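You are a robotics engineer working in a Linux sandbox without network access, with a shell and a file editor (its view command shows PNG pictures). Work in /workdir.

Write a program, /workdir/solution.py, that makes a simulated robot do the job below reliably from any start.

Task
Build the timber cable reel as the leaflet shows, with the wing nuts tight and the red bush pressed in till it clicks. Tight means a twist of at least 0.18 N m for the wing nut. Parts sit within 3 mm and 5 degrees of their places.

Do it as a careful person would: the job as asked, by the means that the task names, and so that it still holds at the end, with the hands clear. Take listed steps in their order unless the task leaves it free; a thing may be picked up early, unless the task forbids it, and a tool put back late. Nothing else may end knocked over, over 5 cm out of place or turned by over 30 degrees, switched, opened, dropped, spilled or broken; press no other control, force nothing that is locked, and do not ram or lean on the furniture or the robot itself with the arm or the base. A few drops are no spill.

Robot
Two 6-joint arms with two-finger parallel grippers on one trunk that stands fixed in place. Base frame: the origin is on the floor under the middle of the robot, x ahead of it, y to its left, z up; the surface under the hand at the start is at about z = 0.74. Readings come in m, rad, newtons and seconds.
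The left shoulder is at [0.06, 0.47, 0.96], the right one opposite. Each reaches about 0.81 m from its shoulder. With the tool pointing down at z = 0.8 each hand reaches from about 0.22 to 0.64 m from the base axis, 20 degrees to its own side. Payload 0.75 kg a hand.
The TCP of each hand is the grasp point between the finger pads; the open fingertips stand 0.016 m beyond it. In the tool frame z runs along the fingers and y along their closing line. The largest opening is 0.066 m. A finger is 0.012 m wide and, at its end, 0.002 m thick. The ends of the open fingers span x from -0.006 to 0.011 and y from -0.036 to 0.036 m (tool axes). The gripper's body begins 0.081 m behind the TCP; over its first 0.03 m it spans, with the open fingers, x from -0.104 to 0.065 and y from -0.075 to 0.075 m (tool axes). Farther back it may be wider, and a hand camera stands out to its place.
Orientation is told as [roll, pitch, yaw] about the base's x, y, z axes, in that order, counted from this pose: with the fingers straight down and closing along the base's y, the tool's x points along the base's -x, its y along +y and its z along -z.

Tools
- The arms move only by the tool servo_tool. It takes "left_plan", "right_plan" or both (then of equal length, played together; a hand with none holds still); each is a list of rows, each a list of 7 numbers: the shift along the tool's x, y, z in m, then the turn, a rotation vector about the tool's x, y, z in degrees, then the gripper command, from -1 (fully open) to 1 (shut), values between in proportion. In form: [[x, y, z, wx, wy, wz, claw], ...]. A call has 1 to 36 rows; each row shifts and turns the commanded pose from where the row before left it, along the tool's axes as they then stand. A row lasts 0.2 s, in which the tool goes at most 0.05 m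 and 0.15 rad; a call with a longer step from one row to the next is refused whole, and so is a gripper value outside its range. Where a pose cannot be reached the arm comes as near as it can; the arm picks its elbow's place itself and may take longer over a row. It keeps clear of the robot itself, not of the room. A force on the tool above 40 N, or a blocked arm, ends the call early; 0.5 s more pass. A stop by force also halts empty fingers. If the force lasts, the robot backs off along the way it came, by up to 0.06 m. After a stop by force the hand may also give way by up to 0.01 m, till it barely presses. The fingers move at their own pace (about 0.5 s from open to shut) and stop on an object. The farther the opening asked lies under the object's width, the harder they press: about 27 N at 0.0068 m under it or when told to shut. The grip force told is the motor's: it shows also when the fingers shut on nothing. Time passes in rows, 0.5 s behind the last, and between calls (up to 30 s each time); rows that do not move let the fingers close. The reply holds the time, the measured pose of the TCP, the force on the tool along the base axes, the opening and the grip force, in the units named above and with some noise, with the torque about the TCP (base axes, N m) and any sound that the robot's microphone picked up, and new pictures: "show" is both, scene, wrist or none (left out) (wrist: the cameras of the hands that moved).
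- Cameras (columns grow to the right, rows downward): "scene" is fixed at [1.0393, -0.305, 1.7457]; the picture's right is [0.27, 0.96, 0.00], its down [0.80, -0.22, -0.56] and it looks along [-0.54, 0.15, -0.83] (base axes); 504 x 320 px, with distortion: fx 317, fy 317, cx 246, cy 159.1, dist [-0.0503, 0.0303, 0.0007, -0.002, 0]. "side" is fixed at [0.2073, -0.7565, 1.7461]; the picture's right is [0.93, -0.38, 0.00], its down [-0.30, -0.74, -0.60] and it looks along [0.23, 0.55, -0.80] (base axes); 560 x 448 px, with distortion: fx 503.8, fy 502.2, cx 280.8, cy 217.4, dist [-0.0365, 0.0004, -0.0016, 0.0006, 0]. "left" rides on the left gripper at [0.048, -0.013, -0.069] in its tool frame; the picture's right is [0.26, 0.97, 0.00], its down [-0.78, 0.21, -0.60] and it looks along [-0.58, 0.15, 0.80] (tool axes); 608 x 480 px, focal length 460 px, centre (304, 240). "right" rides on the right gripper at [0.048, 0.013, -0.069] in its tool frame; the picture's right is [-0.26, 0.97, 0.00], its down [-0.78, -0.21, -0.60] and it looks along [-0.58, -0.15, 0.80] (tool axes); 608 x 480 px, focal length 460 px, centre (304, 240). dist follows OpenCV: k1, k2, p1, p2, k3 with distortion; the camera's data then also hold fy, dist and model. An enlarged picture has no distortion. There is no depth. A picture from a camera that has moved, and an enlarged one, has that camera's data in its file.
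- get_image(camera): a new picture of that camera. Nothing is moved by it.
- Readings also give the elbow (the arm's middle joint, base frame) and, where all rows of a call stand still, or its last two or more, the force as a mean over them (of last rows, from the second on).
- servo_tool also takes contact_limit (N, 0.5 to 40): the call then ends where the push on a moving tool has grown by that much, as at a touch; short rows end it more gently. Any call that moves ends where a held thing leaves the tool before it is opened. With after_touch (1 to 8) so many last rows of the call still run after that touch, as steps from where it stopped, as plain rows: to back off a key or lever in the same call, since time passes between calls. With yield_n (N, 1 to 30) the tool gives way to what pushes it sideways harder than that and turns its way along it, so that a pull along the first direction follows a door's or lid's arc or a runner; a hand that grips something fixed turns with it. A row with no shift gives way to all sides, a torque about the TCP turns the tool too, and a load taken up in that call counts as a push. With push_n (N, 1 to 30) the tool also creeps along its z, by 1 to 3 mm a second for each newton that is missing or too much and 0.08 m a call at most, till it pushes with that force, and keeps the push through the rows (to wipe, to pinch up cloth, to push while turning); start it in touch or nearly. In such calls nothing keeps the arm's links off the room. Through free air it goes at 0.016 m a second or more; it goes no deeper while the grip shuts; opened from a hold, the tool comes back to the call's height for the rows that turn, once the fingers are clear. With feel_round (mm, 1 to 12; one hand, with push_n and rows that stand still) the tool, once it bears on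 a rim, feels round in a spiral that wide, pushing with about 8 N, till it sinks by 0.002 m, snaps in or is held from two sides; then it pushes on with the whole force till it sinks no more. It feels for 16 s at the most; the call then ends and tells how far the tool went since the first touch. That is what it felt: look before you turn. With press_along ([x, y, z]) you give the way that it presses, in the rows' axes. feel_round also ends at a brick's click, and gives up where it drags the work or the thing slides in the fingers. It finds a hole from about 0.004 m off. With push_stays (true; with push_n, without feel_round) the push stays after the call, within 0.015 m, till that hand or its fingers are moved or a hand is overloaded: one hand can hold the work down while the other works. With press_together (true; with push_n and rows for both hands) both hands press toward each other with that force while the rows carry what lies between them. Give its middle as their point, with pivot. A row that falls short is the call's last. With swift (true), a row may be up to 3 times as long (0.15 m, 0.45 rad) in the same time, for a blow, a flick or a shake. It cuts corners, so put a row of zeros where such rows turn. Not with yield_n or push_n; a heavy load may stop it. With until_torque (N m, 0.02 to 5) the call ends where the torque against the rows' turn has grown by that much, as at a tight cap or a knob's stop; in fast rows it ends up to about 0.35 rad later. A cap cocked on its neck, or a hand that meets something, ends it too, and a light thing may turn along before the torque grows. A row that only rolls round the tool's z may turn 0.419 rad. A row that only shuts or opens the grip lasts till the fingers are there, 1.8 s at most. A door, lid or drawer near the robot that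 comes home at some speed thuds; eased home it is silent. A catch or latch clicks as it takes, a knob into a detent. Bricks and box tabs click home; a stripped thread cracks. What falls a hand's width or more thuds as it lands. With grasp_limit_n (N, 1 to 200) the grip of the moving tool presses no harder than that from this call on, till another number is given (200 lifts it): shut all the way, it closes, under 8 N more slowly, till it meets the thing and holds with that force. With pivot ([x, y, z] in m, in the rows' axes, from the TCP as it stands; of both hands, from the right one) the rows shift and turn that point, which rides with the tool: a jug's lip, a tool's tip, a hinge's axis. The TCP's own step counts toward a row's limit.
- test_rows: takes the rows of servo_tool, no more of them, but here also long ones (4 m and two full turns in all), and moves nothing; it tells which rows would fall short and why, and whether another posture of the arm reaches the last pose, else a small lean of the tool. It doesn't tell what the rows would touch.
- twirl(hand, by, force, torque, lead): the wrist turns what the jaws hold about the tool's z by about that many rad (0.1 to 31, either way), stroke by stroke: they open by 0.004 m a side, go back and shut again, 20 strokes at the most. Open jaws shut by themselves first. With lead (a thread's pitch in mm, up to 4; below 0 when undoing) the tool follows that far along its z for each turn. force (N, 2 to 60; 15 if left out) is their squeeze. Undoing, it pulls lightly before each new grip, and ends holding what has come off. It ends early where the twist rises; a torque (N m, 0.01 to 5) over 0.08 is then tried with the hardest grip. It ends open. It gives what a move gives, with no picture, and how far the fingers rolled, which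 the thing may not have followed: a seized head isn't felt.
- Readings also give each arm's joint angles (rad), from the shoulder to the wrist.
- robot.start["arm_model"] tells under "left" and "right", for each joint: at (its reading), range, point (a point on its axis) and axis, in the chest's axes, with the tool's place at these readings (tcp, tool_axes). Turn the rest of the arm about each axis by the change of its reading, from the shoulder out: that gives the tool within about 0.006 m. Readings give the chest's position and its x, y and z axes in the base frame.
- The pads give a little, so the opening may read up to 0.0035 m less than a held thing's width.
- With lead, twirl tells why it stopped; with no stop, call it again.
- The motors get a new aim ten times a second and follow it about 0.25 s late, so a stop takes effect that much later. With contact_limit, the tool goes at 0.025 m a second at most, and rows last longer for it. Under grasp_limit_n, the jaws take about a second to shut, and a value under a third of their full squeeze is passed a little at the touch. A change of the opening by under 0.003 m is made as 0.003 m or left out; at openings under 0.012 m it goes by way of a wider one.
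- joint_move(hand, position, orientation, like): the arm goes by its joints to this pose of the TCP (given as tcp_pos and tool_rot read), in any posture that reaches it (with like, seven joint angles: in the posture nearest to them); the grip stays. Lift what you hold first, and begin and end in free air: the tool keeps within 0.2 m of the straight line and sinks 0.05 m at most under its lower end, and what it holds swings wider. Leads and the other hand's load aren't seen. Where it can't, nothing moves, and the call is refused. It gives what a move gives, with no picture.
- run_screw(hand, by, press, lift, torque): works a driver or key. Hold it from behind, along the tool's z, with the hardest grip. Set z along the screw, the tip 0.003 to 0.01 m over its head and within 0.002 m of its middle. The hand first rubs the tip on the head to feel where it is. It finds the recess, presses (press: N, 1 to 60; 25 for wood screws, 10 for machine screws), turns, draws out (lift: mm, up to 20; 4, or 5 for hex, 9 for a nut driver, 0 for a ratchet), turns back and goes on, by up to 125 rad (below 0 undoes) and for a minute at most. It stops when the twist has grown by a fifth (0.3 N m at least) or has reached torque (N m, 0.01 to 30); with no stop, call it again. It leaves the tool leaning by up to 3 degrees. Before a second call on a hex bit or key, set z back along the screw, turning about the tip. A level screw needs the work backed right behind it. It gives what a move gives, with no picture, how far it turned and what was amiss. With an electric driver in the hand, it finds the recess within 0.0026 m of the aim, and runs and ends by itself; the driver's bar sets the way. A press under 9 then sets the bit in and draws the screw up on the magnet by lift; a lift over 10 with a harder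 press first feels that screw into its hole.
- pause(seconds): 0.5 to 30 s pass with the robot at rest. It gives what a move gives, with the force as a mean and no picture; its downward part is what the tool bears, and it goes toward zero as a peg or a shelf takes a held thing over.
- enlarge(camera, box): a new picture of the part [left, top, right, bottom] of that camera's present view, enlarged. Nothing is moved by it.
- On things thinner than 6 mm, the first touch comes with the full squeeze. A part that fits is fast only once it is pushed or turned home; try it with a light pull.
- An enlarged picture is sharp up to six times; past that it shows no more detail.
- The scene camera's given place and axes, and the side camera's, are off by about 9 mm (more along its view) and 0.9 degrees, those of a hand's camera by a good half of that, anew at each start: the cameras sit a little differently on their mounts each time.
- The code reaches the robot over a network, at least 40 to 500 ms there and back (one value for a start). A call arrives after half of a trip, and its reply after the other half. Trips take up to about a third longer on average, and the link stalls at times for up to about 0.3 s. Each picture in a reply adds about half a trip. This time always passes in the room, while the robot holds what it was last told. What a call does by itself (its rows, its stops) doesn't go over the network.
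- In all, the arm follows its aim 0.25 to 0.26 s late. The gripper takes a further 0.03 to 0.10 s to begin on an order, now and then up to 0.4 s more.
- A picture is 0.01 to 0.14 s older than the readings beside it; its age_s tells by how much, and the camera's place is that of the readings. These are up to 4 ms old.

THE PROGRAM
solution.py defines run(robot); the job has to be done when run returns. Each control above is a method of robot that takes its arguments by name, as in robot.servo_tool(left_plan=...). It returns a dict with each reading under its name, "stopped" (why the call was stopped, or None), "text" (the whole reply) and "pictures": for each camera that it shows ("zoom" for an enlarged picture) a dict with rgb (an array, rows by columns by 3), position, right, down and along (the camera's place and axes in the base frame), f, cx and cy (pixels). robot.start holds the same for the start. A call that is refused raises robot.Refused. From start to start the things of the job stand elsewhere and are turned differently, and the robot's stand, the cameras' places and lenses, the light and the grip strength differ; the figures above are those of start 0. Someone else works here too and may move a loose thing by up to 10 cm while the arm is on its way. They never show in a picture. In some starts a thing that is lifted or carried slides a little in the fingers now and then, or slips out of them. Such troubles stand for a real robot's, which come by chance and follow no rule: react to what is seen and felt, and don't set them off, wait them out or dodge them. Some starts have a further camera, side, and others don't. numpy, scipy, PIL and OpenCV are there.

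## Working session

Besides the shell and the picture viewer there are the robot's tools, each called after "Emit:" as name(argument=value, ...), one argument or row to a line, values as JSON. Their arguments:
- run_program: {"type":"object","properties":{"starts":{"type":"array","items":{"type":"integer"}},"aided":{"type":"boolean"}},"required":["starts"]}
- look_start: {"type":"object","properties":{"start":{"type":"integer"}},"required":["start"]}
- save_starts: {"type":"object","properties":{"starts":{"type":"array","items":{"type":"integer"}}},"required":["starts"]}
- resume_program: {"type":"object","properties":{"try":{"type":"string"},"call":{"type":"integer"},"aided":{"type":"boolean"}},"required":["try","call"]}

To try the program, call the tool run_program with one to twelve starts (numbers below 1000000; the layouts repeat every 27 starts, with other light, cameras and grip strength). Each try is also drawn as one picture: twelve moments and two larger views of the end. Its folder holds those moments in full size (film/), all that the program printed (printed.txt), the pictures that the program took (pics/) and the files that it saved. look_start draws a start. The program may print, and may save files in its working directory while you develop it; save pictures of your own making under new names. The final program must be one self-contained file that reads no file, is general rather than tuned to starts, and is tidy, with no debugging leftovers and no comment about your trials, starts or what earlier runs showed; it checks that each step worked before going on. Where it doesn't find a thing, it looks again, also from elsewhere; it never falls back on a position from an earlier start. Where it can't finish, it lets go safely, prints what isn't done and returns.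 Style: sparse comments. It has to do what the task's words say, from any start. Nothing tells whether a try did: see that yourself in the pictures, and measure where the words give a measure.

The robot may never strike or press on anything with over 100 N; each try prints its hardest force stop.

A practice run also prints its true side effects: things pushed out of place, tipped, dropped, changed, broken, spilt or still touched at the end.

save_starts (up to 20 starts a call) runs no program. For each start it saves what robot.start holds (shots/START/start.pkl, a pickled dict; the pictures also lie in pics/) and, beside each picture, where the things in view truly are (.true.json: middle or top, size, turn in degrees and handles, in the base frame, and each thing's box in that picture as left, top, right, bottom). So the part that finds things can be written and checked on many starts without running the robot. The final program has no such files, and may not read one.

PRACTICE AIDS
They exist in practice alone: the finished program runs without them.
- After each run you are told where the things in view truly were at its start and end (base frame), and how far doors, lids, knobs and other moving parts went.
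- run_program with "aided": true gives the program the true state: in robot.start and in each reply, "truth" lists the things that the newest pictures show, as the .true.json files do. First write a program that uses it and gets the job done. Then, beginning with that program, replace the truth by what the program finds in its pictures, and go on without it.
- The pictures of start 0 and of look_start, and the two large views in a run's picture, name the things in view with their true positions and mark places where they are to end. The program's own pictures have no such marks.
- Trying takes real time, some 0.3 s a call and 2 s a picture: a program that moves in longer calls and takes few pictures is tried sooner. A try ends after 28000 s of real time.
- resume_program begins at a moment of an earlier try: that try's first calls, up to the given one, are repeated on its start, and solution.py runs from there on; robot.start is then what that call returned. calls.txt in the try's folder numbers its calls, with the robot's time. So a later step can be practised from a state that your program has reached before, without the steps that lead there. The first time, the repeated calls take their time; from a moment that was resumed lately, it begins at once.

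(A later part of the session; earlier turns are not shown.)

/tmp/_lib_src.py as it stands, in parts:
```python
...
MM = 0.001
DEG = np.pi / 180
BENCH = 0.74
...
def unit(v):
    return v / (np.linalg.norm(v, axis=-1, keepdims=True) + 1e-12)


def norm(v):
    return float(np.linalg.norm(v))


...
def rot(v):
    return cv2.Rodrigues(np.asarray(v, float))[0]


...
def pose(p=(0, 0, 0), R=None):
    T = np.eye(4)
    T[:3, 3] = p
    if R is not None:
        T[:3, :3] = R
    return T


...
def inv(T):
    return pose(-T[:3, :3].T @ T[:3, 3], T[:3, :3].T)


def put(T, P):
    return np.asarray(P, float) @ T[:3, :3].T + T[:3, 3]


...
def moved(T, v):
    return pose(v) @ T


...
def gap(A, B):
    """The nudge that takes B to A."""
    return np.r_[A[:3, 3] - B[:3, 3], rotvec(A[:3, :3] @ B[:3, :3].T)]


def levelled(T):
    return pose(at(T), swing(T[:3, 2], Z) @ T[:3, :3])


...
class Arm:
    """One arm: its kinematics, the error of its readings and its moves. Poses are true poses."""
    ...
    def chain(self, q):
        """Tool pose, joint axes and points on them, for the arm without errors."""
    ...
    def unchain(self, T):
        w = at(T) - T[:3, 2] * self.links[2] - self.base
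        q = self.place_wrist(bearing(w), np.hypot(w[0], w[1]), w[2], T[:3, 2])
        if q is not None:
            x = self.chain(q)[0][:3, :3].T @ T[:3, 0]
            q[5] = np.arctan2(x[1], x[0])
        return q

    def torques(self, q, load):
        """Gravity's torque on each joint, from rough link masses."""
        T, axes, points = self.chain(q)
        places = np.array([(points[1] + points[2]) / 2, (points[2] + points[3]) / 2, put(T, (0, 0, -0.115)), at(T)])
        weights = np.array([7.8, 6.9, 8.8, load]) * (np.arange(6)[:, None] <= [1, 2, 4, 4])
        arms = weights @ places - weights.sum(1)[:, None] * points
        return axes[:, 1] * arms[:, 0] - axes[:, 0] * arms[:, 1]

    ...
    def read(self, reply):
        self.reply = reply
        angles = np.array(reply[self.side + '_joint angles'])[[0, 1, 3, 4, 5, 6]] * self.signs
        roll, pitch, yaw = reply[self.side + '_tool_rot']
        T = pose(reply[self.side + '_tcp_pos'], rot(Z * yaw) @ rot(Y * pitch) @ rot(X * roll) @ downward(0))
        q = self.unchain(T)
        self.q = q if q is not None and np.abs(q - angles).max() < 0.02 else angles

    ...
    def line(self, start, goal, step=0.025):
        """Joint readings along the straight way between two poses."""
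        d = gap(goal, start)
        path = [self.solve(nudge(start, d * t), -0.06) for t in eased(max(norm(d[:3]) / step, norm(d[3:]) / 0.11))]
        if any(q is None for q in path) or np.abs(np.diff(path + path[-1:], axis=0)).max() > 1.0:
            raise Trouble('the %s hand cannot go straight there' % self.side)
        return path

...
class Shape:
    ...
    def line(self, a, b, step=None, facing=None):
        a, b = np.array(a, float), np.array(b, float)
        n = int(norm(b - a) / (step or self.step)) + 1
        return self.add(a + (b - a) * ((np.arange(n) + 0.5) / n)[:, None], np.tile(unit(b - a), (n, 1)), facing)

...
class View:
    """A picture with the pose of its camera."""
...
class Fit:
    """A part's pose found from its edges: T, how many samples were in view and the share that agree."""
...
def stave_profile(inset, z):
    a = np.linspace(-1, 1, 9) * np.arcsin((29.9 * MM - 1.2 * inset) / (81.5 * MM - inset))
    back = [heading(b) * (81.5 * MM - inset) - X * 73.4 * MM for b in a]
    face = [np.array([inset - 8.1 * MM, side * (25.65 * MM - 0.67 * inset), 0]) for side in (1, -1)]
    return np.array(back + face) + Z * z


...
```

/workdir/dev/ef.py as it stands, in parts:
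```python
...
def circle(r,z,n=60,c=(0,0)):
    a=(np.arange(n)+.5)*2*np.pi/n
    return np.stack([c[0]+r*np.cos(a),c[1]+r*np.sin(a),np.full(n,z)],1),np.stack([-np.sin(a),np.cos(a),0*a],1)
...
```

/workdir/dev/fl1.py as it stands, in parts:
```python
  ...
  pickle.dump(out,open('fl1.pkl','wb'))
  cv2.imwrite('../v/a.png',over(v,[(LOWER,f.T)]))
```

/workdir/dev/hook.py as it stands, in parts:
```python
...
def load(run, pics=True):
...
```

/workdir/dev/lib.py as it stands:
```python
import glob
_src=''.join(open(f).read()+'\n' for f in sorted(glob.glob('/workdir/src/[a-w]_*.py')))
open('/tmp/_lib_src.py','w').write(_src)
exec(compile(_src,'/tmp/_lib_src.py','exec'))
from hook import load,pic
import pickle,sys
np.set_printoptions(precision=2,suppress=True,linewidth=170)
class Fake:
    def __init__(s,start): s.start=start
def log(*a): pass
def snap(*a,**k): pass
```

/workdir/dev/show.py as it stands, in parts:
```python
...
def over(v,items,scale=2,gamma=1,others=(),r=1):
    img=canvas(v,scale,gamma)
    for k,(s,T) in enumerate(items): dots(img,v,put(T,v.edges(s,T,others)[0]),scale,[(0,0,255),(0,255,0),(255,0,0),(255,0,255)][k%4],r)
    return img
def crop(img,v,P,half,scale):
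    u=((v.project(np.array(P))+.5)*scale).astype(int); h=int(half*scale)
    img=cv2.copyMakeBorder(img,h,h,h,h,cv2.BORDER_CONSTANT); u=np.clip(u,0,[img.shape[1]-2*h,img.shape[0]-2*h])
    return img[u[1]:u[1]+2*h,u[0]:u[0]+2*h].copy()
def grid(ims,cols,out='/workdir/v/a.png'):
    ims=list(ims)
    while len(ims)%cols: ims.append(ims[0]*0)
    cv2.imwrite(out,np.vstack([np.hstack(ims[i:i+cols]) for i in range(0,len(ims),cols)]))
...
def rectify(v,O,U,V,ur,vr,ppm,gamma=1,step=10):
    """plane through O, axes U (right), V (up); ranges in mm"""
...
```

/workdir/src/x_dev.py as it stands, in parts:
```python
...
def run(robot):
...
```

View /workdir/v/a.png

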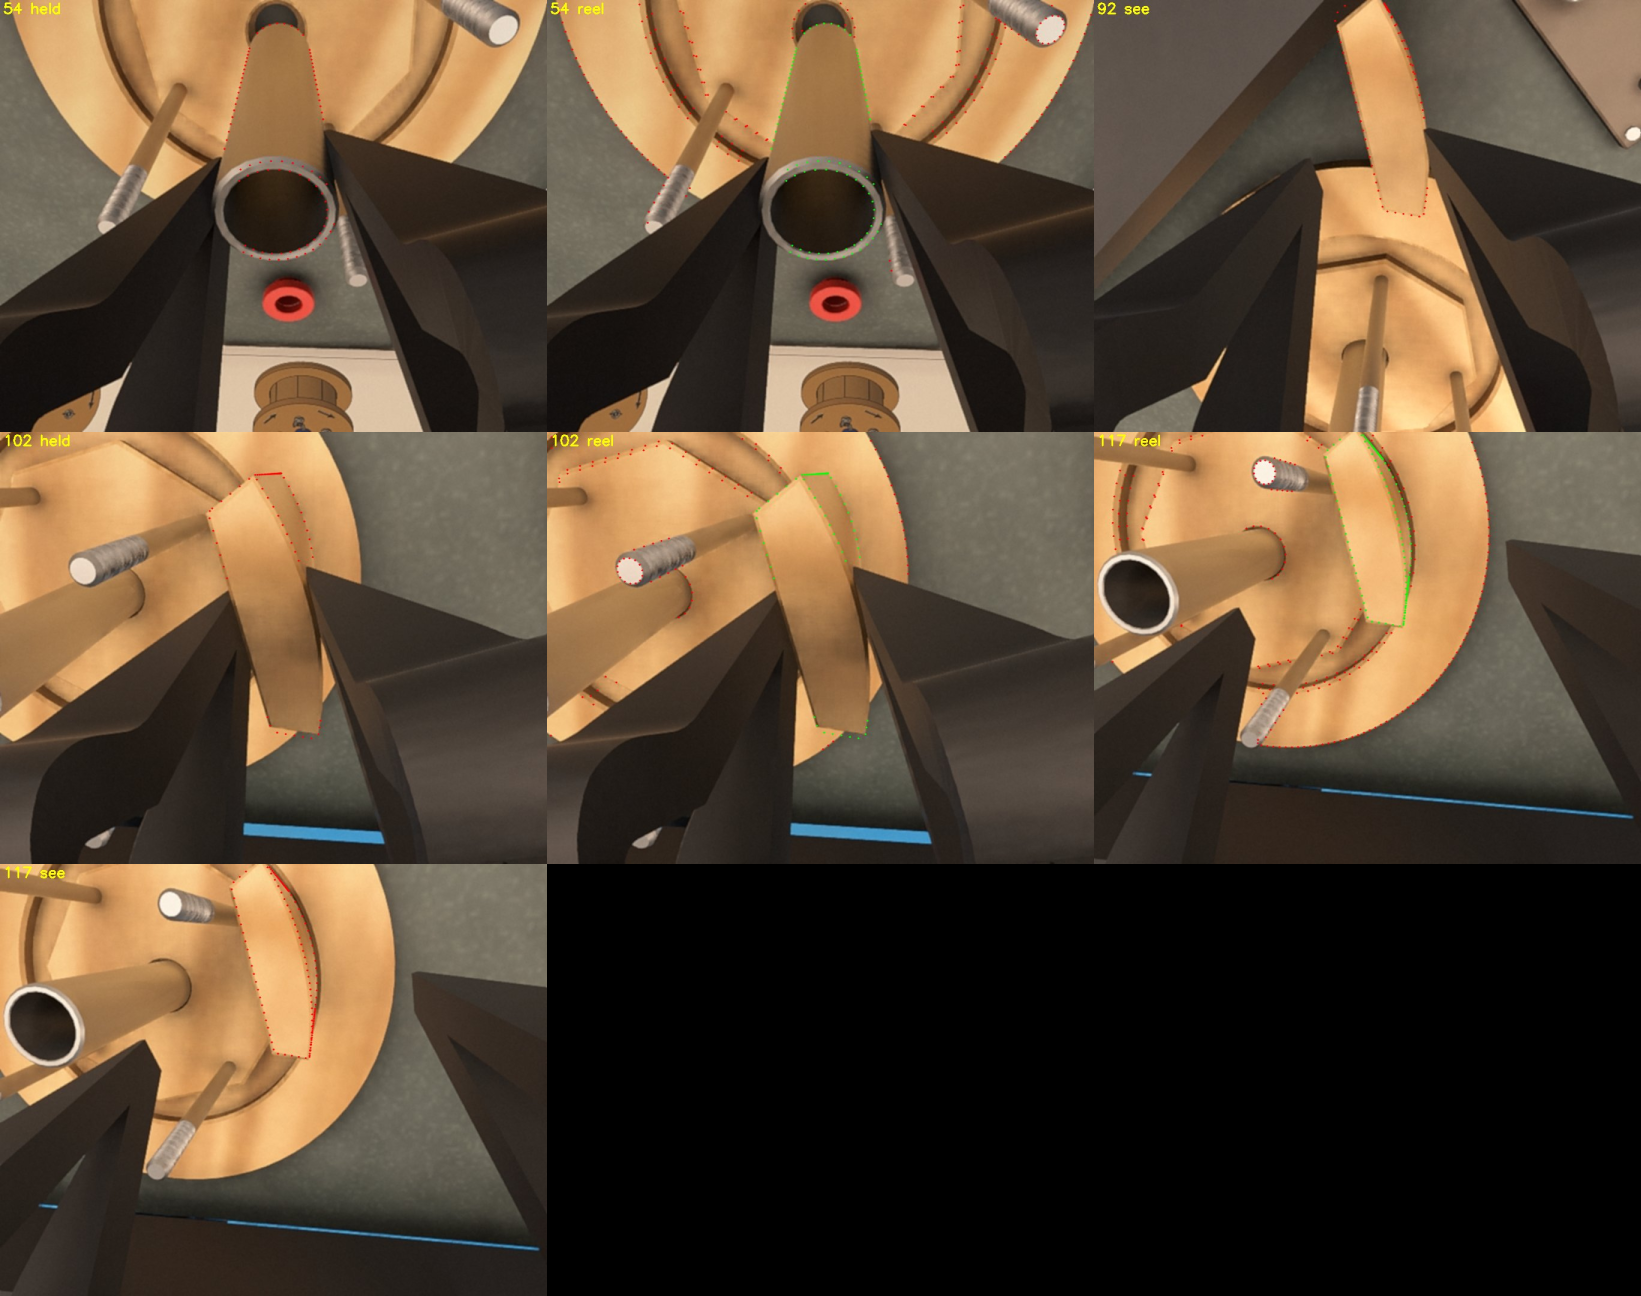

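```bash
cd /workdir/dev; cat > sl.py <<'E'
from show import *
def slacks(run,side,n0=0):
    L=load(run); st=pickle.load(open('/workdir/shots/%s/start.pkl'%run.split('start')[1],'rb')) if 'arm_model' not in L[0][3] else L[0][3]
    st['pictures'][side].setdefault('rgb',None)
    a=Arm(Fake(st),side); a.read(L[0][3]); T=a.chain(a.q)[0]; out=[]
    for n,name,k,r in L[1:]:
        if side+'_plan' not in k: continue
        q0=a.q; C=[a.unchain(T)]
        for row in k[side+'_plan']:
            T=T@pose(row[:3],rot(np.array(row[3:6])*DEG)); C.append(a.unchain(T))
        a.read(r)
        if r['stopped']: T=a.chain(a.q)[0]; continue
        if any(c is None for c in C): continue
        out.append((n,q0,a.q,np.array(C),r[side+'_width']))
    return a,out
if __name__=='__main__':
    a,o=slacks(sys.argv[1],sys.argv[2])
    np.set_printoptions(precision=1,suppress=True,linewidth=200,formatter={'float':lambda x:'%6.1f'%x})
    for n,q0,q,C,w in o:
        if int(sys.argv[3])<=n<=int(sys.argv[4]): print(n,len(C)-1,'dcmd',np.clip((C[-1]-C[0])*1e3,-999,999),'dq',np.clip((q-q0)*1e3,-999,999),'slack',(C[-1]-q)*1e3)
E
python3 sl.py 012_start20 right 48 72;  python3 sl.py 012_start20 right 224 250; python3 sl.py 012_start25 right 152 170
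```

```text
48 15 dcmd [ 374.2  362.4 -359.6  203.1   47.9 -999.0] dq [ 372.0  352.8 -359.0  191.4   47.5 -999.0] slack [   3.4    9.1   -7.5   -9.5   -0.1    0.5]
49 3 dcmd [  -6.7   43.1   62.9   11.8 -100.1   -1.5] dq [   0.3   42.7   53.5    9.0  -93.4   -3.2] slack [  -3.6    9.4    1.9   -6.7   -6.8    2.2]
50 2 dcmd [  -1.5   12.9   13.0    3.1  -24.7    8.5] dq [  -1.1   14.5   14.7    2.5  -31.8    8.2] slack [  -4.0    7.8    0.2   -6.2    0.4    2.5]
51 1 dcmd [   0.1   -0.0  -12.6    0.0   12.0   -7.0] dq [  -2.0   -1.4    1.5    0.2    5.0   -1.8] slack [  -1.9    9.2  -13.8   -6.3    7.3   -2.7]
52 2 dcmd [   0.0    0.0    0.0    0.0    0.0    0.0] dq [  -0.1    1.6   -3.3    0.0    3.7    0.1] slack [  -1.8    7.6  -10.5   -6.3    3.6   -2.8]
53 4 dcmd [   0.8  -60.3  -38.5    0.3   75.0   -0.1] dq [  -1.2  -28.6  -31.3    2.2   74.3   -5.6] slack [   0.2  -24.0  -17.7   -8.3    4.3    2.7]
54 17 dcmd [ 410.1 -234.4  414.4  -20.3 -169.8  559.7] dq [ 413.1 -267.3  398.5  -22.1 -163.3  557.8] slack [  -2.9    8.8   -1.8   -6.5   -2.2    4.6]
55 3 dcmd [  -6.6   38.1   13.4   15.4  -36.1  -11.0] dq [  -5.6   40.6   14.4    8.0  -42.2   -4.9] slack [  -3.8    6.3   -2.9    0.9    3.9   -1.5]
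56 1 dcmd [   0.1  -25.7    0.2    6.6   10.3   -3.3] dq [   0.4   -0.1   -0.5    6.7   13.6   -4.1] slack [  -4.1  -19.3   -2.2    0.8    0.7   -0.6]
57 1 dcmd [   0.0   -6.4    0.0   -0.0   -0.0    0.0] dq [  -0.7    0.2   -2.9    0.4    7.2   -0.6] slack [  -3.3  -25.9    0.8    0.4   -6.6   -0.0]
58 1 dcmd [   0.0   -0.0    0.0   -0.0   -8.2    0.0] dq [   0.4   -2.5   -0.7   -0.7   -7.0   -1.6] slack [  -3.7  -23.4    1.5    1.1   -7.7    1.5]
59 6 dcmd [  -0.7   52.0   21.3    1.0  -50.9    1.8] dq [  -2.3    1.8   14.3    2.8  -56.2   -4.6] slack [  -2.0   26.8    8.5   -0.8   -2.5    7.9]
60 2 dcmd [   5.0  -54.8  -29.6   -8.0   59.7    5.3] dq [   2.3  -10.9   -9.6   -5.3   49.8   10.4] slack [   0.8  -17.2  -11.5   -3.5    7.5    2.8]
61 3 dcmd [  -0.3  -24.8  -25.5    8.1   53.0   -8.5] dq [   3.0  -24.9  -25.8   -0.2   55.9    2.7] slack [  -2.5  -17.1  -11.1    4.9    4.6   -8.5]
62 3 dcmd [  -3.7   21.5   79.5    1.4 -122.7   -2.4] dq [  -0.1    0.5   65.9    5.6 -113.4   -6.6] slack [  -6.1    3.9    2.5    0.7   -4.8   -4.4]
63 1 dcmd [  -4.7    9.8   -0.1    0.0    0.0   -0.0] dq [  -4.4    1.4    3.9    0.7   -6.5   -2.1] slack [  -6.3   12.2   -1.4    0.1    1.8   -2.2]
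64 1 dcmd [  -0.0    0.0    8.6   -0.0    0.0    0.0] dq [  -2.9    4.6   -0.5    0.8    4.1   -4.0] slack [  -3.4    7.6    7.7   -0.8   -2.3    1.8]
65 1 dcmd [   4.1   -0.0    0.0    0.0   -0.0    2.9] dq [   0.3    2.0    1.8    0.4    0.4    3.2] slack [   0.4    5.6    5.9   -1.2   -2.7    1.5]
66 1 dcmd [   1.2   -0.0    0.0    0.0   -6.0   -0.0] dq [   0.0    0.5    3.1    0.9   -6.4   -0.8] slack [   1.6    5.1    2.8   -2.1   -2.4    2.3]
67 1 dcmd [  -0.0  -21.0   -0.1    0.0    0.1   -0.0] dq [  -0.7    0.3    0.2    1.2    1.1    0.8] slack [   2.2  -16.3    2.5   -3.3   -3.4    1.4]
68 1 dcmd [  -0.0   -5.8   -0.0    0.0    0.0   -0.0] dq [  -0.2   -1.7    1.1   -0.5   -3.8   -0.2] slack [   2.5  -20.4    1.4   -2.7    0.4    1.7]
69 5 dcmd [   5.9   54.2   21.5   -8.6  -49.3    8.4] dq [   4.8   17.4   13.7   -7.8  -38.8    8.8] slack [   3.6   16.3    9.3   -3.6  -10.1    1.3]
70 3 dcmd [  -1.0  -12.8   -1.5    0.3    5.3   -0.0] dq [   0.2    2.8    6.1   -1.2    0.3   -0.0] slack [   2.3    0.8    1.6   -2.1   -5.1    1.3]
71 4 dcmd [   0.1  -98.3  -57.5    8.3  131.1   -0.1] dq [   3.2  -78.0  -55.7    6.2  131.2    3.7] slack [  -0.7  -19.5   -0.2   -0.1   -5.1   -2.5]
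72 3 dcmd [   0.0    0.0    0.0    0.0    0.0    0.0] dq [  -0.2   -6.1    0.4    0.5   -0.7    0.5] slack [  -0.6  -13.4   -0.6   -0.5   -4.4   -3.0]
224 2 dcmd [   0.0    0.0    0.0    0.0    0.0    0.0] dq [  -0.1    0.7   -2.3    0.1    1.6   -0.4] slack [  -1.0   10.1  -11.9    2.4    4.9    0.8]
225 4 dcmd [  -0.0  -57.9  -39.8    7.3   79.0  -27.0] dq [  -0.7  -28.5  -39.1    3.5   77.8  -21.7] slack [  -0.3  -19.3  -12.5    6.2    6.0   -4.5]
226 14 dcmd [-296.8   57.4  -41.7  -22.8  -67.5 -263.4] dq [-292.8   20.8  -56.3   -8.6  -52.0 -272.0] slack [  -4.3   17.3    2.1   -8.0   -9.4    4.0]
227 3 dcmd [  -2.0  -41.4   94.6  -15.8  -61.0   37.1] dq [  -1.3  -23.5  101.0  -16.2  -75.4   40.1] slack [  -5.0   -0.6   -4.3   -7.7    5.0    1.0]
228 1 dcmd [   0.0   -0.0   -0.0    0.0    9.7   -8.1] dq [  -4.8   -0.6    2.9    0.3    5.2   -7.3] slack [  -0.2    0.0   -7.2   -7.9    9.5    0.2]
229 1 dcmd [   0.0    0.0    0.0   15.9   -0.0    0.1] dq [  -1.6   -0.4    3.3    4.3    4.7   -5.3] slack [   1.4    0.4  -10.5    3.6    4.8    5.6]
230 1 dcmd [   3.5    0.0   -0.0   -0.0  -13.2    5.6] dq [   3.3    0.4   -1.1    2.2   -5.2    6.3] slack [   1.5   -0.0   -9.4    1.4   -3.1    5.0]
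231 1 dcmd [   0.0    0.0    0.0    0.0    0.0   11.9] dq [  -0.3   -2.0    2.1    0.1   -5.9    1.7] slack [   1.9    1.9  -11.6    1.4    2.8   15.1]
232 6 dcmd [   3.3   51.0   14.2  -16.5  -33.4   14.8] dq [   5.7   18.0    0.6  -18.5  -19.6   14.9] slack [  -0.5   35.0    2.0    3.4  -11.0   15.0]
233 2 dcmd [  -5.1  -51.1  -27.8   12.5   52.3  -21.9] dq [  -6.3   -2.7  -12.9   16.2   30.2  -13.2] slack [   0.7  -13.4  -12.9   -0.4   11.1    6.3]
234 3 dcmd [   4.0   57.2 -106.9    5.8   67.6  -20.5] dq [   0.9   32.1 -102.5    7.1   67.9   -9.9] slack [   3.7   11.7  -17.4   -1.6   10.9   -4.4]
235 3 dcmd [   4.9  -72.9  123.3  -21.1  -80.5   19.4] dq [   4.0  -40.4  106.4  -15.3  -69.4   11.7] slack [   4.7  -20.8   -0.5   -7.4   -0.3    3.3]
236 1 dcmd [   0.0   -5.1   -0.0    0.0   12.6   -9.9] dq [   2.4   -7.3    6.2   -4.4    5.9   -3.3] slack [   2.3  -18.6   -6.6   -3.0    6.5   -3.2]
237 1 dcmd [   0.0    0.0    0.0    0.0  -14.6   12.4] dq [   0.4   -0.1   -0.5    0.0    0.2   -1.7] slack [   1.9  -18.5   -6.1   -3.1   -8.4   11.0]
238 1 dcmd [   0.0    0.0    0.0   -6.6   -7.3    6.2] dq [   0.2   -0.7   -0.9   -2.5  -11.2   14.4] slack [   1.8  -17.8   -5.3   -7.2   -4.5    2.8]
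239 1 dcmd [   0.0    0.0    0.0    0.1   10.7   -6.6] dq [   0.5    0.1   -0.7   -5.9    3.2    0.3] slack [   1.2  -17.8   -4.6   -1.2    3.0   -4.1]
240 1 dcmd [  -7.9    0.0   -0.1   18.2    0.0  -17.5] dq [  -1.9   -1.2    1.5   12.4   -0.1  -17.6] slack [  -4.8  -16.6   -6.1    4.6    3.1   -4.1]
241 1 dcmd [  -2.2    0.0    0.0    0.0   -0.0   -0.0] dq [  -3.3   -0.5   -0.1    2.2    0.0   -2.1] slack [  -3.7  -16.1   -6.0    2.5    3.1   -2.0]
242 6 dcmd [   6.8   48.1   24.8  -16.1  -52.8   29.6] dq [   4.6   -1.7   14.5  -16.6  -43.6   13.2] slack [  -1.5   33.7    4.2    3.0   -6.1   14.5]
243 2 dcmd [  -5.2  -26.8  -28.6   13.2   52.8  -22.7] dq [  -7.2    2.0  -10.0   20.8   40.6  -12.2] slack [   0.5    4.8  -14.4   -4.6    6.1    4.0]
244 1 dcmd [   3.6  -26.9   13.8   -9.7  -10.3    8.0] dq [  -0.0   -0.8    0.5   -8.5   -4.9    5.7] slack [   4.1  -21.3   -1.0   -5.7    0.7    6.3]
245 1 dcmd [   0.0    0.0    0.0   13.8   10.6  -11.9] dq [   0.1   -3.8    6.4    9.1    0.2   -7.4] slack [   4.0  -17.4   -7.4   -1.0   11.1    1.7]
246 1 dcmd [  -0.0   -0.0    0.0   -8.7    0.0   11.1] dq [  -0.2    0.1   -1.4   -4.2    9.4    7.8] slack [   4.2  -17.6   -6.0   -5.5    1.7    5.1]
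247 1 dcmd [   0.0    0.0   -0.0   -0.0   -8.2  -11.0] dq [   0.3   -0.2    0.7   -2.3   -9.1   -7.6] slack [   3.9  -17.3   -6.7   -3.2    2.6    1.7]
248 6 dcmd [   3.6   48.4   23.4  -11.2  -41.7   28.1] dq [   3.5   15.0   11.6   -6.9  -29.0   23.4] slack [   4.0   16.0    5.1   -7.5  -10.2    6.4]
249 3 dcmd [   0.0  -13.6   -5.7    1.9   11.8   -0.2] dq [   1.5    2.8    0.8    0.9    9.2    3.9] slack [   2.5   -0.4   -1.4   -6.5   -7.6    2.3]
250 4 dcmd [  24.2  -78.7  -63.9   18.2  110.7  -18.6] dq [  27.3  -55.7  -58.4    8.0  101.5   -7.5] slack [  -0.6  -23.4   -6.9    3.7    1.7   -8.8]
152 2 dcmd [   0.0    0.0    0.0    0.0    0.0    0.0] dq [  -0.3    1.3   -2.9   -2.6    0.6   -5.6] slack [  -0.9    4.9    4.4    9.8   -7.7   -5.7]
153 4 dcmd [  -0.8  -59.5  -33.1   -8.8   72.0   20.8] dq [  -0.4  -28.3  -26.9   -6.0   66.1   20.1] slack [  -1.3  -26.3   -1.9    7.0   -1.8   -5.0]
154 22 dcmd [-380.1 -437.8  803.9 -256.0 -370.0  982.2] dq [-382.9 -477.9  795.7 -240.0 -367.4  973.4] slack [   1.5   13.8    6.3   -8.9   -4.4    3.8]
155 3 dcmd [  47.7   46.9  -23.9  -72.0  -12.8   86.7] dq [  48.0   48.6  -10.5  -70.4  -19.7   86.4] slack [   1.2   12.1   -7.0  -10.5    2.5    4.1]
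156 1 dcmd [   0.1  -28.2    0.2   -4.5    5.6    3.6] dq [   2.4    1.1   -9.8   -3.4   14.0    3.9] slack [  -1.2  -17.3    2.9  -11.6   -5.8    3.8]
157 1 dcmd [   0.0    0.0   -0.0   -5.1   11.2    4.8] dq [  -0.2   -0.3   -1.1   -0.5    3.9   -1.0] slack [  -1.0  -17.0    4.0  -16.2    1.4    9.6]
158 6 dcmd [  -5.8   59.3   18.5   -9.1  -63.4   11.6] dq [   1.6   14.0    2.8  -17.7  -46.0    5.8] slack [  -8.4   28.3   19.6   -7.5  -16.0   15.4]
159 2 dcmd [   0.6  -62.3  -16.1   20.4   62.4  -24.0] dq [  -4.1  -22.3    1.6   22.6   44.6  -14.0] slack [  -3.7  -11.7    2.0   -9.6    1.8    5.5]
160 3 dcmd [ -33.9  -30.3   11.5   15.5   13.8  -45.8] dq [ -34.3  -28.9    5.6   12.8   14.5  -43.1] slack [  -3.3  -13.1    7.9   -6.9    1.0    2.7]
161 3 dcmd [  32.8   49.0    0.9   -0.4  -45.3   40.3] dq [  30.8   23.7    3.2   -8.5  -36.1   45.8] slack [  -1.3   12.2    5.5    1.1   -8.2   -2.8]
162 1 dcmd [   0.0    0.0    0.0    0.0    0.0   13.2] dq [   1.0    0.4   -0.2    8.9   -3.5    2.0] slack [  -2.3   11.8    5.7   -7.8   -4.6    8.3]
163 1 dcmd [  -0.0    4.6   -0.0   -9.9    0.0  -11.5] dq [  -0.1    5.6    1.9   -6.4    0.3    0.6] slack [  -2.3   10.8    3.8  -11.2   -4.9   -3.8]
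164 1 dcmd [   0.0   -0.0    0.0   -4.1   -7.5   -2.7] dq [   0.2   -0.0    0.0   -9.8   -1.0   -0.2] slack [  -2.4   10.8    3.8   -5.5  -11.4   -6.3]
165 1 dcmd [   0.0   -0.0   -0.0    7.3   -3.1   -0.1] dq [   0.9    0.6   -0.8    1.4   -8.4   -1.1] slack [  -3.4   10.2    4.6    0.4   -6.2   -5.3]
166 1 dcmd [   0.0    0.0    0.0   -0.0   10.2   15.0] dq [   0.1    0.1    0.3    9.8   -1.7    3.4] slack [  -3.5   10.1    4.3   -9.4    5.7    6.3]
167 1 dcmd [   0.0   -0.0    0.0   -8.6    7.5   -0.0] dq [  -1.1   -0.2    0.2   -4.9    9.9   -1.3] slack [  -2.3   10.4    4.1  -13.1    3.3    7.5]
168 6 dcmd [  -5.5   39.0   16.7   -1.8  -57.7   -9.8] dq [   1.7   24.8   10.1  -18.3  -44.1    7.8] slack [  -9.6   24.6   10.6    3.4  -10.4  -10.2]
169 3 dcmd [   5.5  -12.4   -2.5   -8.9    7.0    9.6] dq [  -2.4   10.3    2.5   -1.9   -1.4   -0.5] slack [  -1.7    1.9    5.6   -3.6   -1.9   -0.0]
170 5 dcmd [  18.6 -137.9   -5.8   20.5  119.3  -14.1] dq [  15.0 -121.1    0.4   21.9  118.1  -18.9] slack [   2.0  -15.0   -0.6   -5.0   -0.7    4.8]
```

```bash
cd /workdir/dev; cat > sl2.py <<'E'
from sl import *
np.set_printoptions(precision=1,suppress=True,linewidth=200,formatter={'float':lambda x:'%6.1f'%x})
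import re
D=[]
for run in sys.argv[1:]:
  bad=set()
  for l in open(f'/workdir/runs/{run}/dbg.txt'):
      m=re.match(r'(\d+) \d+\s+(insert|touch|drag)',l)
      if m: bad|={int(m[1])+k for k in(-2,-1,0,1)}
  for side in('right','left'):
    a,o=slacks(run,side); rows=[]
    for n,q0,q,C,w in o:
        if n in bad: continue
        tau=a.torques(q,0); d=np.diff(C,axis=0)
        for j in range(6):
            nz=d[np.abs(d[:,j])>3e-4,j]
            if len(nz)>=2 and abs(q[j]-q0[j])>.02 and (np.sign(nz[-3:])==np.sign(q[j]-q0[j])).all():
                rows.append((j,np.sign(nz[-1]),(C[-1,j]-q[j])*1e3,tau[j],abs(nz[-1])*1e3,abs(nz[-2])*1e3,len(C)-1,tau[1]))
    rows=np.array(rows); s=run+' '+side
    for j in range(6):
        for sg in(-1,1):
            m=(rows[:,0]==j)&(rows[:,1]==sg); s+=' | %5.1f %3.1f'%(rows[m,2].mean(),rows[m,2].std()) if m.sum()>2 else ' |          '
    print(s); D.append(rows)
for j in range(6):
  for sg in(-1,1):
    X_=[];y=[]
    for rows in D:
        m=(rows[:,0]==j)&(rows[:,1]==sg)
        if m.sum()>4:
            A=np.c_[rows[m,3] if j in(1,2,4,3) else rows[m,7],np.minimum(rows[m,4]+rows[m,5],100)/50,rows[m,6]>5]; X_.append(A-A.mean(0)); y.append(rows[m,2]-rows[m,2].mean())
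    X_=np.vstack(X_); y=np.concatenate(y); c=np.linalg.lstsq(X_,y,rcond=None)[0]; print(j,sg,len(y),c,'sd %.1f -> %.1f'%(y.std(),(y-X_@c).std()),X_.std(0))
E
python3 sl2.py 012_start20 012_start25 012_start0
```

```text
012_start20 right |   6.7 8.9 |   1.7 3.8 | -12.0 7.3 |   8.1 6.3 |  -8.4 10.6 |   1.1 6.1 |  -8.2 9.3 |  -6.3 10.0 |  -3.0 5.4 |   2.9 5.4 |   4.6 8.1 |   6.4 10.5
012_start20 left |  -2.8 2.9 |   0.7 4.4 | -19.6 10.1 |   1.0 6.2 |  -4.4 11.1 |   9.1 8.4 |  -4.3 7.7 |  -5.4 6.7 |  -8.9 6.1 |   1.1 4.9 |  -3.2 6.6 |   1.4 4.5
012_start25 right |   2.3 7.6 |   4.2 7.4 | -15.1 8.5 |   5.3 5.8 |  -1.4 11.9 |   1.8 6.0 |  -8.7 9.1 |  -6.7 11.8 |  -8.1 7.5 |   2.1 4.9 |   6.1 7.3 |   6.9 5.9
012_start25 left |  -8.0 6.0 |  -1.4 4.0 | -17.7 10.8 |  -0.0 3.3 |   1.9 7.1 |   4.3 4.7 |   2.6 9.1 |  10.8 12.5 |  -6.0 4.6 |   2.4 7.6 |  -7.7 9.5 |  -3.5 6.8
012_start0 right |   4.6 7.9 |   3.0 6.9 | -10.8 7.2 |   8.6 5.4 | -14.1 6.3 |   0.7 5.7 |  -7.9 14.1 |  -6.5 7.6 |  -1.2 5.2 |   4.9 3.6 |   2.0 9.2 |   3.3 9.8
012_start0 left |  -0.3 5.6 |  -2.7 6.7 | -13.8 6.4 |   4.8 4.4 | -11.6 9.5 |   2.9 6.4 |  -9.4 2.4 |  -6.5 12.4 |  -2.8 2.4 |   2.8 6.9 |   1.6 10.6 |  -1.8 11.3
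0 -1 84 [  -1.2    3.6    3.3] sd 6.9 -> 5.5 [   2.0    0.6    0.3]
0 1 75 [  -0.0   -1.0   -3.0] sd 5.5 -> 5.3 [   2.1    0.6    0.3]
1 -1 120 [  -3.1   -0.0    0.1] sd 8.7 -> 4.8 [   2.3    0.7    0.5]
1 1 107 [  -0.7   -1.3    1.4] sd 5.7 -> 5.6 [   1.1    0.6    0.5]
2 -1 101 [   5.3    0.5    0.4] sd 10.2 -> 10.1 [   0.2    0.7    0.5]
2 1 105 [  -5.5    1.8   -3.9] sd 6.6 -> 6.1 [   0.2    0.7    0.4]
3 -1 47 [   4.0   -1.1   18.4] sd 9.8 -> 7.4 [   0.2    0.6    0.3]
3 1 58 [   2.1   -0.7  -10.1] sd 10.4 -> 9.5 [   0.2    0.7    0.4]
4 -1 110 [   5.5   -1.1    1.7] sd 5.8 -> 5.7 [   0.1    0.6    0.5]
4 1 100 [  -3.1    0.9    1.5] sd 5.4 -> 5.3 [   0.1    0.5    0.5]
5 -1 83 [  -0.8    1.9   -0.1] sd 8.2 -> 7.8 [   2.6    0.7    0.4]
5 1 75 [  -0.6    0.9    0.6] sd 8.4 -> 8.3 [   2.0    0.7    0.4]
```

```bash
cd /workdir/dev; cat > sl3.py <<'E'
from sl import *
import matplotlib; matplotlib.use('Agg'); import matplotlib.pyplot as plt
f,ax=plt.subplots(6,2,figsize=(18,12))
for c,(run,side) in enumerate((('012_start20','right'),('012_start25','right'))):
    a,o=slacks(run,side)
    for j in range(6):
        for i,(n,q0,q,C,w) in enumerate(o):
            d=np.diff(C[:,j]); nz=d[np.abs(d)>3e-4]; big=np.abs(C[-1]-C[0]).max()>.25
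            ax[j,c].plot(i,(C[-1,j]-q[j])*1e3,'s' if big else '.',color='k' if not len(nz) else 'r' if nz[-1]>0 else 'b',ms=5)
        ax[j,c].grid()
plt.tight_layout(); plt.savefig('../v/a.png',dpi=90)
E
python3 sl3.py; sed -n 1,60p cmd4.py
```

```text
from show import *
for run,side in((sys.argv[1],sys.argv[2]),):
    L=load(run)
    a=Arm(Fake(L[0][3]),side); D=a.chain(a.q)[0]
    for n,name,k,r in L[1:]:
        if side+'_plan' in k:
            for row in k[side+'_plan']: D=D@pose(row[:3],rot(np.array(row[3:6])*DEG))
            a.read(r); q=a.unchain(D)
            if len(k[side+'_plan'])>1 or n>140: print(n,len(k[side+'_plan']),np.round((q-a.q)*1e3) if q is not None else None,r['stopped'])Traceback (most recent call last):
  File "/workdir/dev/sl3.py", line 2, in <module>
    import matplotlib; matplotlib.use('Agg'); import matplotlib.pyplot as plt
    ^^^^^^^^^^^^^^^^^
ModuleNotFoundError: No module named 'matplotlib'
```

```bash
cd /workdir/dev; cat > sl3.py <<'E'
from sl import *
img=np.full((6*170,1600,3),255,np.uint8)
for c,(run,side) in enumerate(((sys.argv[1],'right'),(sys.argv[2],'right'))):
    a,o=slacks(run,side)
    for j in range(6):
        for v in(-20,-10,0,10,20): cv2.line(img,(c*800,j*170+85-int(v*2.5)),(c*800+790,j*170+85-int(v*2.5)),(200,200,200) if v else (0,0,0))
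        for i,(n,q0,q,C,w) in enumerate(o):
            d=np.diff(C[:,j]); nz=d[np.abs(d)>3e-4]; big=np.abs(C[-1]-C[0]).max()>.25
            cv2.circle(img,(c*800+int(i*790/len(o)),j*170+85-int(np.clip((C[-1,j]-q[j])*2500,-84,84))),4 if big else 2,(0,0,0) if not len(nz) else (0,0,255) if nz[-1]>0 else (255,0,0),-1)
cv2.imwrite('../v/a.png',img)
E
python3 sl3.py 012_start20 012_start25
```

```text
(no output)
```

View /workdir/v/a.png

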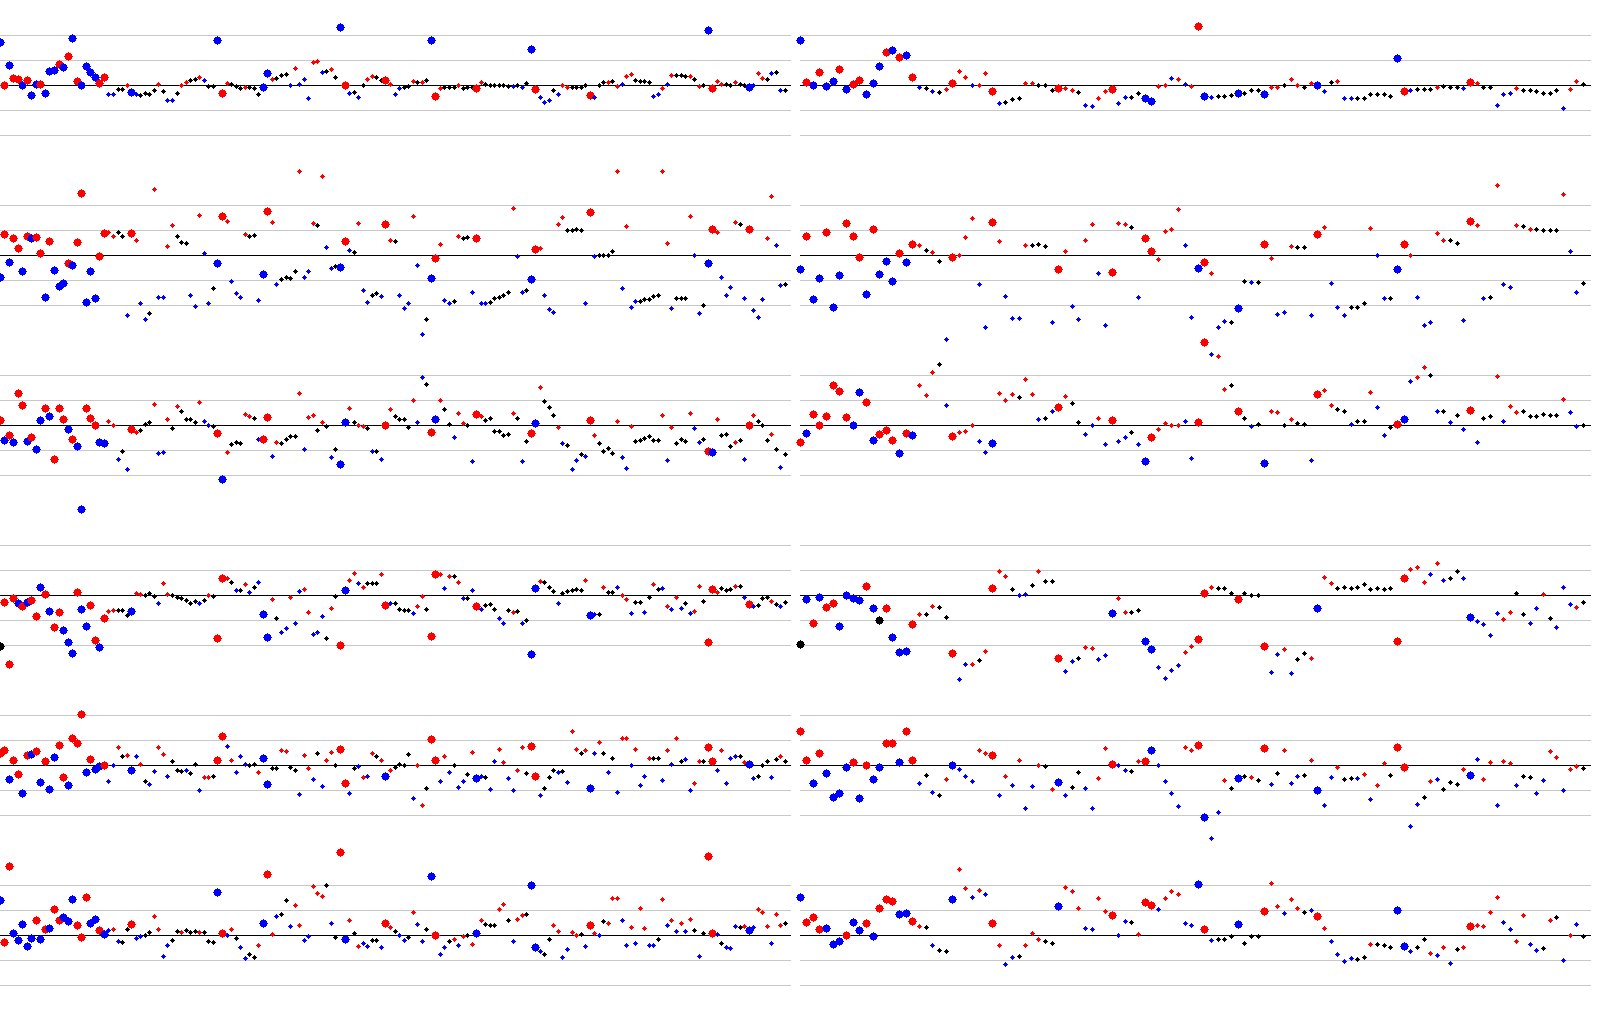

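```bash
cd /workdir/dev; cat > rv.py <<'E'
from show import *
class RV:
    def __init__(s,run):
        s.L=load(run); s.R={n:r for n,_,_,r in s.L}; s.K={n:k for n,_,k,_ in s.L}; s.S={}
        st=s.L[0][3] if 'arm_model' in s.L[0][3] else pickle.load(open('/workdir/shots/%d/start.pkl'%(int(run.split('start')[1].split('_')[0])%27),'rb'))
        s.start=st; s.arms={k:Arm(Fake(st),k) for k in('right','left')}
        with open(f'/workdir/runs/{run}/snaps.pkl','rb') as f:
            while True:
                try: n,tag,a,Ts=pickle.load(f); s.S.setdefault((n,tag),[]).append((a,Ts))
                except EOFError: break
    def get(s,n,tag,i=0):
        (side,err,load_),Ts=s.S[n,tag][i]; a=s.arms[side]; a.error=err; a.load=load_; a.doubt=13; a.read(s.R[n])
        return View(pic(s.R[n]['pictures'][side]),a),Ts
E
cat > t1.py <<'E'
from rv import *
r=RV('012_start20'); ims=[]
for n in(92,136,288):
    v,(T,)=r.get(n,'see'); z0=BENCH+(7*MM if n==288 else 0)
    U=pose((T[0,3],T[1,3],z0),T[:3,:3]); 
    d=unit(v.eye-put(T,(0,0,.1))); U=moved(T,d*(z0-T[2,3])/d[2])
    f=Fit([v],STAVE.shape,U,[5*MM,5*MM,.1*MM,.008,.008,.15],(5,3,2),pivot=STAVE.middle); print(f.share,f.seen,gap(f.T,T)*1e3)
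    ims.append(crop(over(v,[(STAVE.shape,T),(STAVE.shape,f.T)],2,r=1),v,put(T,(0,0,.1)),140,2))
grid(ims,3)
E
python3 t1.py
```

```text
0.5767179727554321 80 [  1.35  -0.77  -7.47   4.09  -4.57 -25.27]
0.7266290187835693 127 [-0.16  0.07 -7.75 -4.45 -3.37 -0.55]
0.7531170845031738 101 [ 0.07  0.04 -6.2   7.97  8.    1.13]
```

View /workdir/v/a.png

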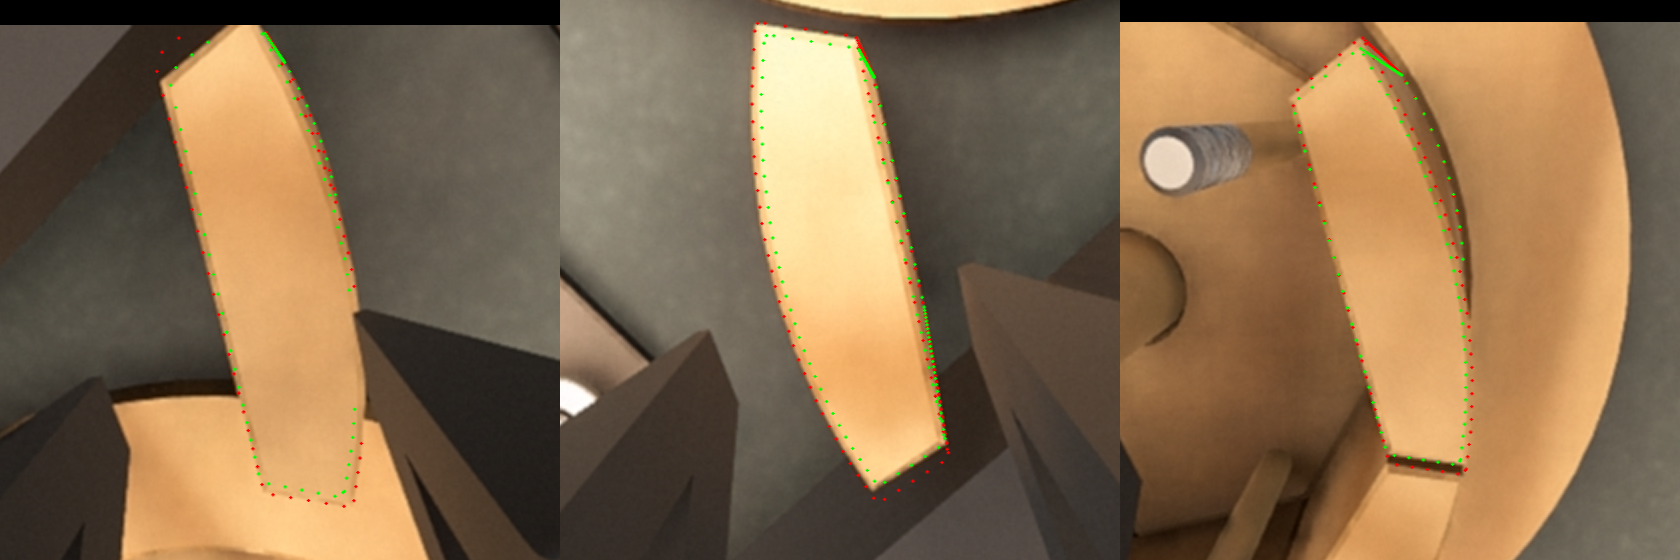

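```bash
cd /workdir/dev; cat > t1.py <<'E'
from rv import *
r=RV('012_start20'); ims=[]
for n in(136,178,214,119,253):
    v,(T,)=r.get(n,'see'); z0=BENCH+(6*MM if n in(119,253) else 0)
    d=unit(v.eye-put(T,(0,0,.1))); U=moved(T,d*(z0-T[2,3])/d[2]); U=levelled(U)
    print(put(inv(U),v.eye)*1e3,[ (t['centre'],t.get('size')) for t in r.R[n]['truth'] if t['name']=='stave' and norm(np.array(t['centre'])[:2]-U[:2,3])<.03])
    i=rectify(v,put(U,(0,0,.0992)),U[:3,0],U[:3,1],(-13,13),(-36,36),12,step=2)
    for p in np.vstack([stave_profile(0,0),stave_profile(.65*MM,0)]): cv2.circle(i,(int((p[0]*1e3+13)*12),int((36-p[1]*1e3)*12)),2,(255,0,0),-1)
    ims.append(i)
grid(ims,5)
E
python3 t1.py
```

```text
[-11.36 -17.23 218.67] [([0.211, 0.012, 0.79], [0.016, 0.06, 0.1])]
[ 12.27  18.95 213.96] [([0.214, 0.014, 0.79], [0.016, 0.06, 0.1])]
[-16.81 -13.13 214.  ] [([0.211, 0.011, 0.79], [0.016, 0.06, 0.1])]
[ 13.57 -49.86 206.93] [([0.385, 0.159, 0.796], [0.016, 0.06, 0.1])]
[ 15.09 -44.14 205.72] [([0.48, 0.159, 0.796], [0.016, 0.06, 0.1])]
```

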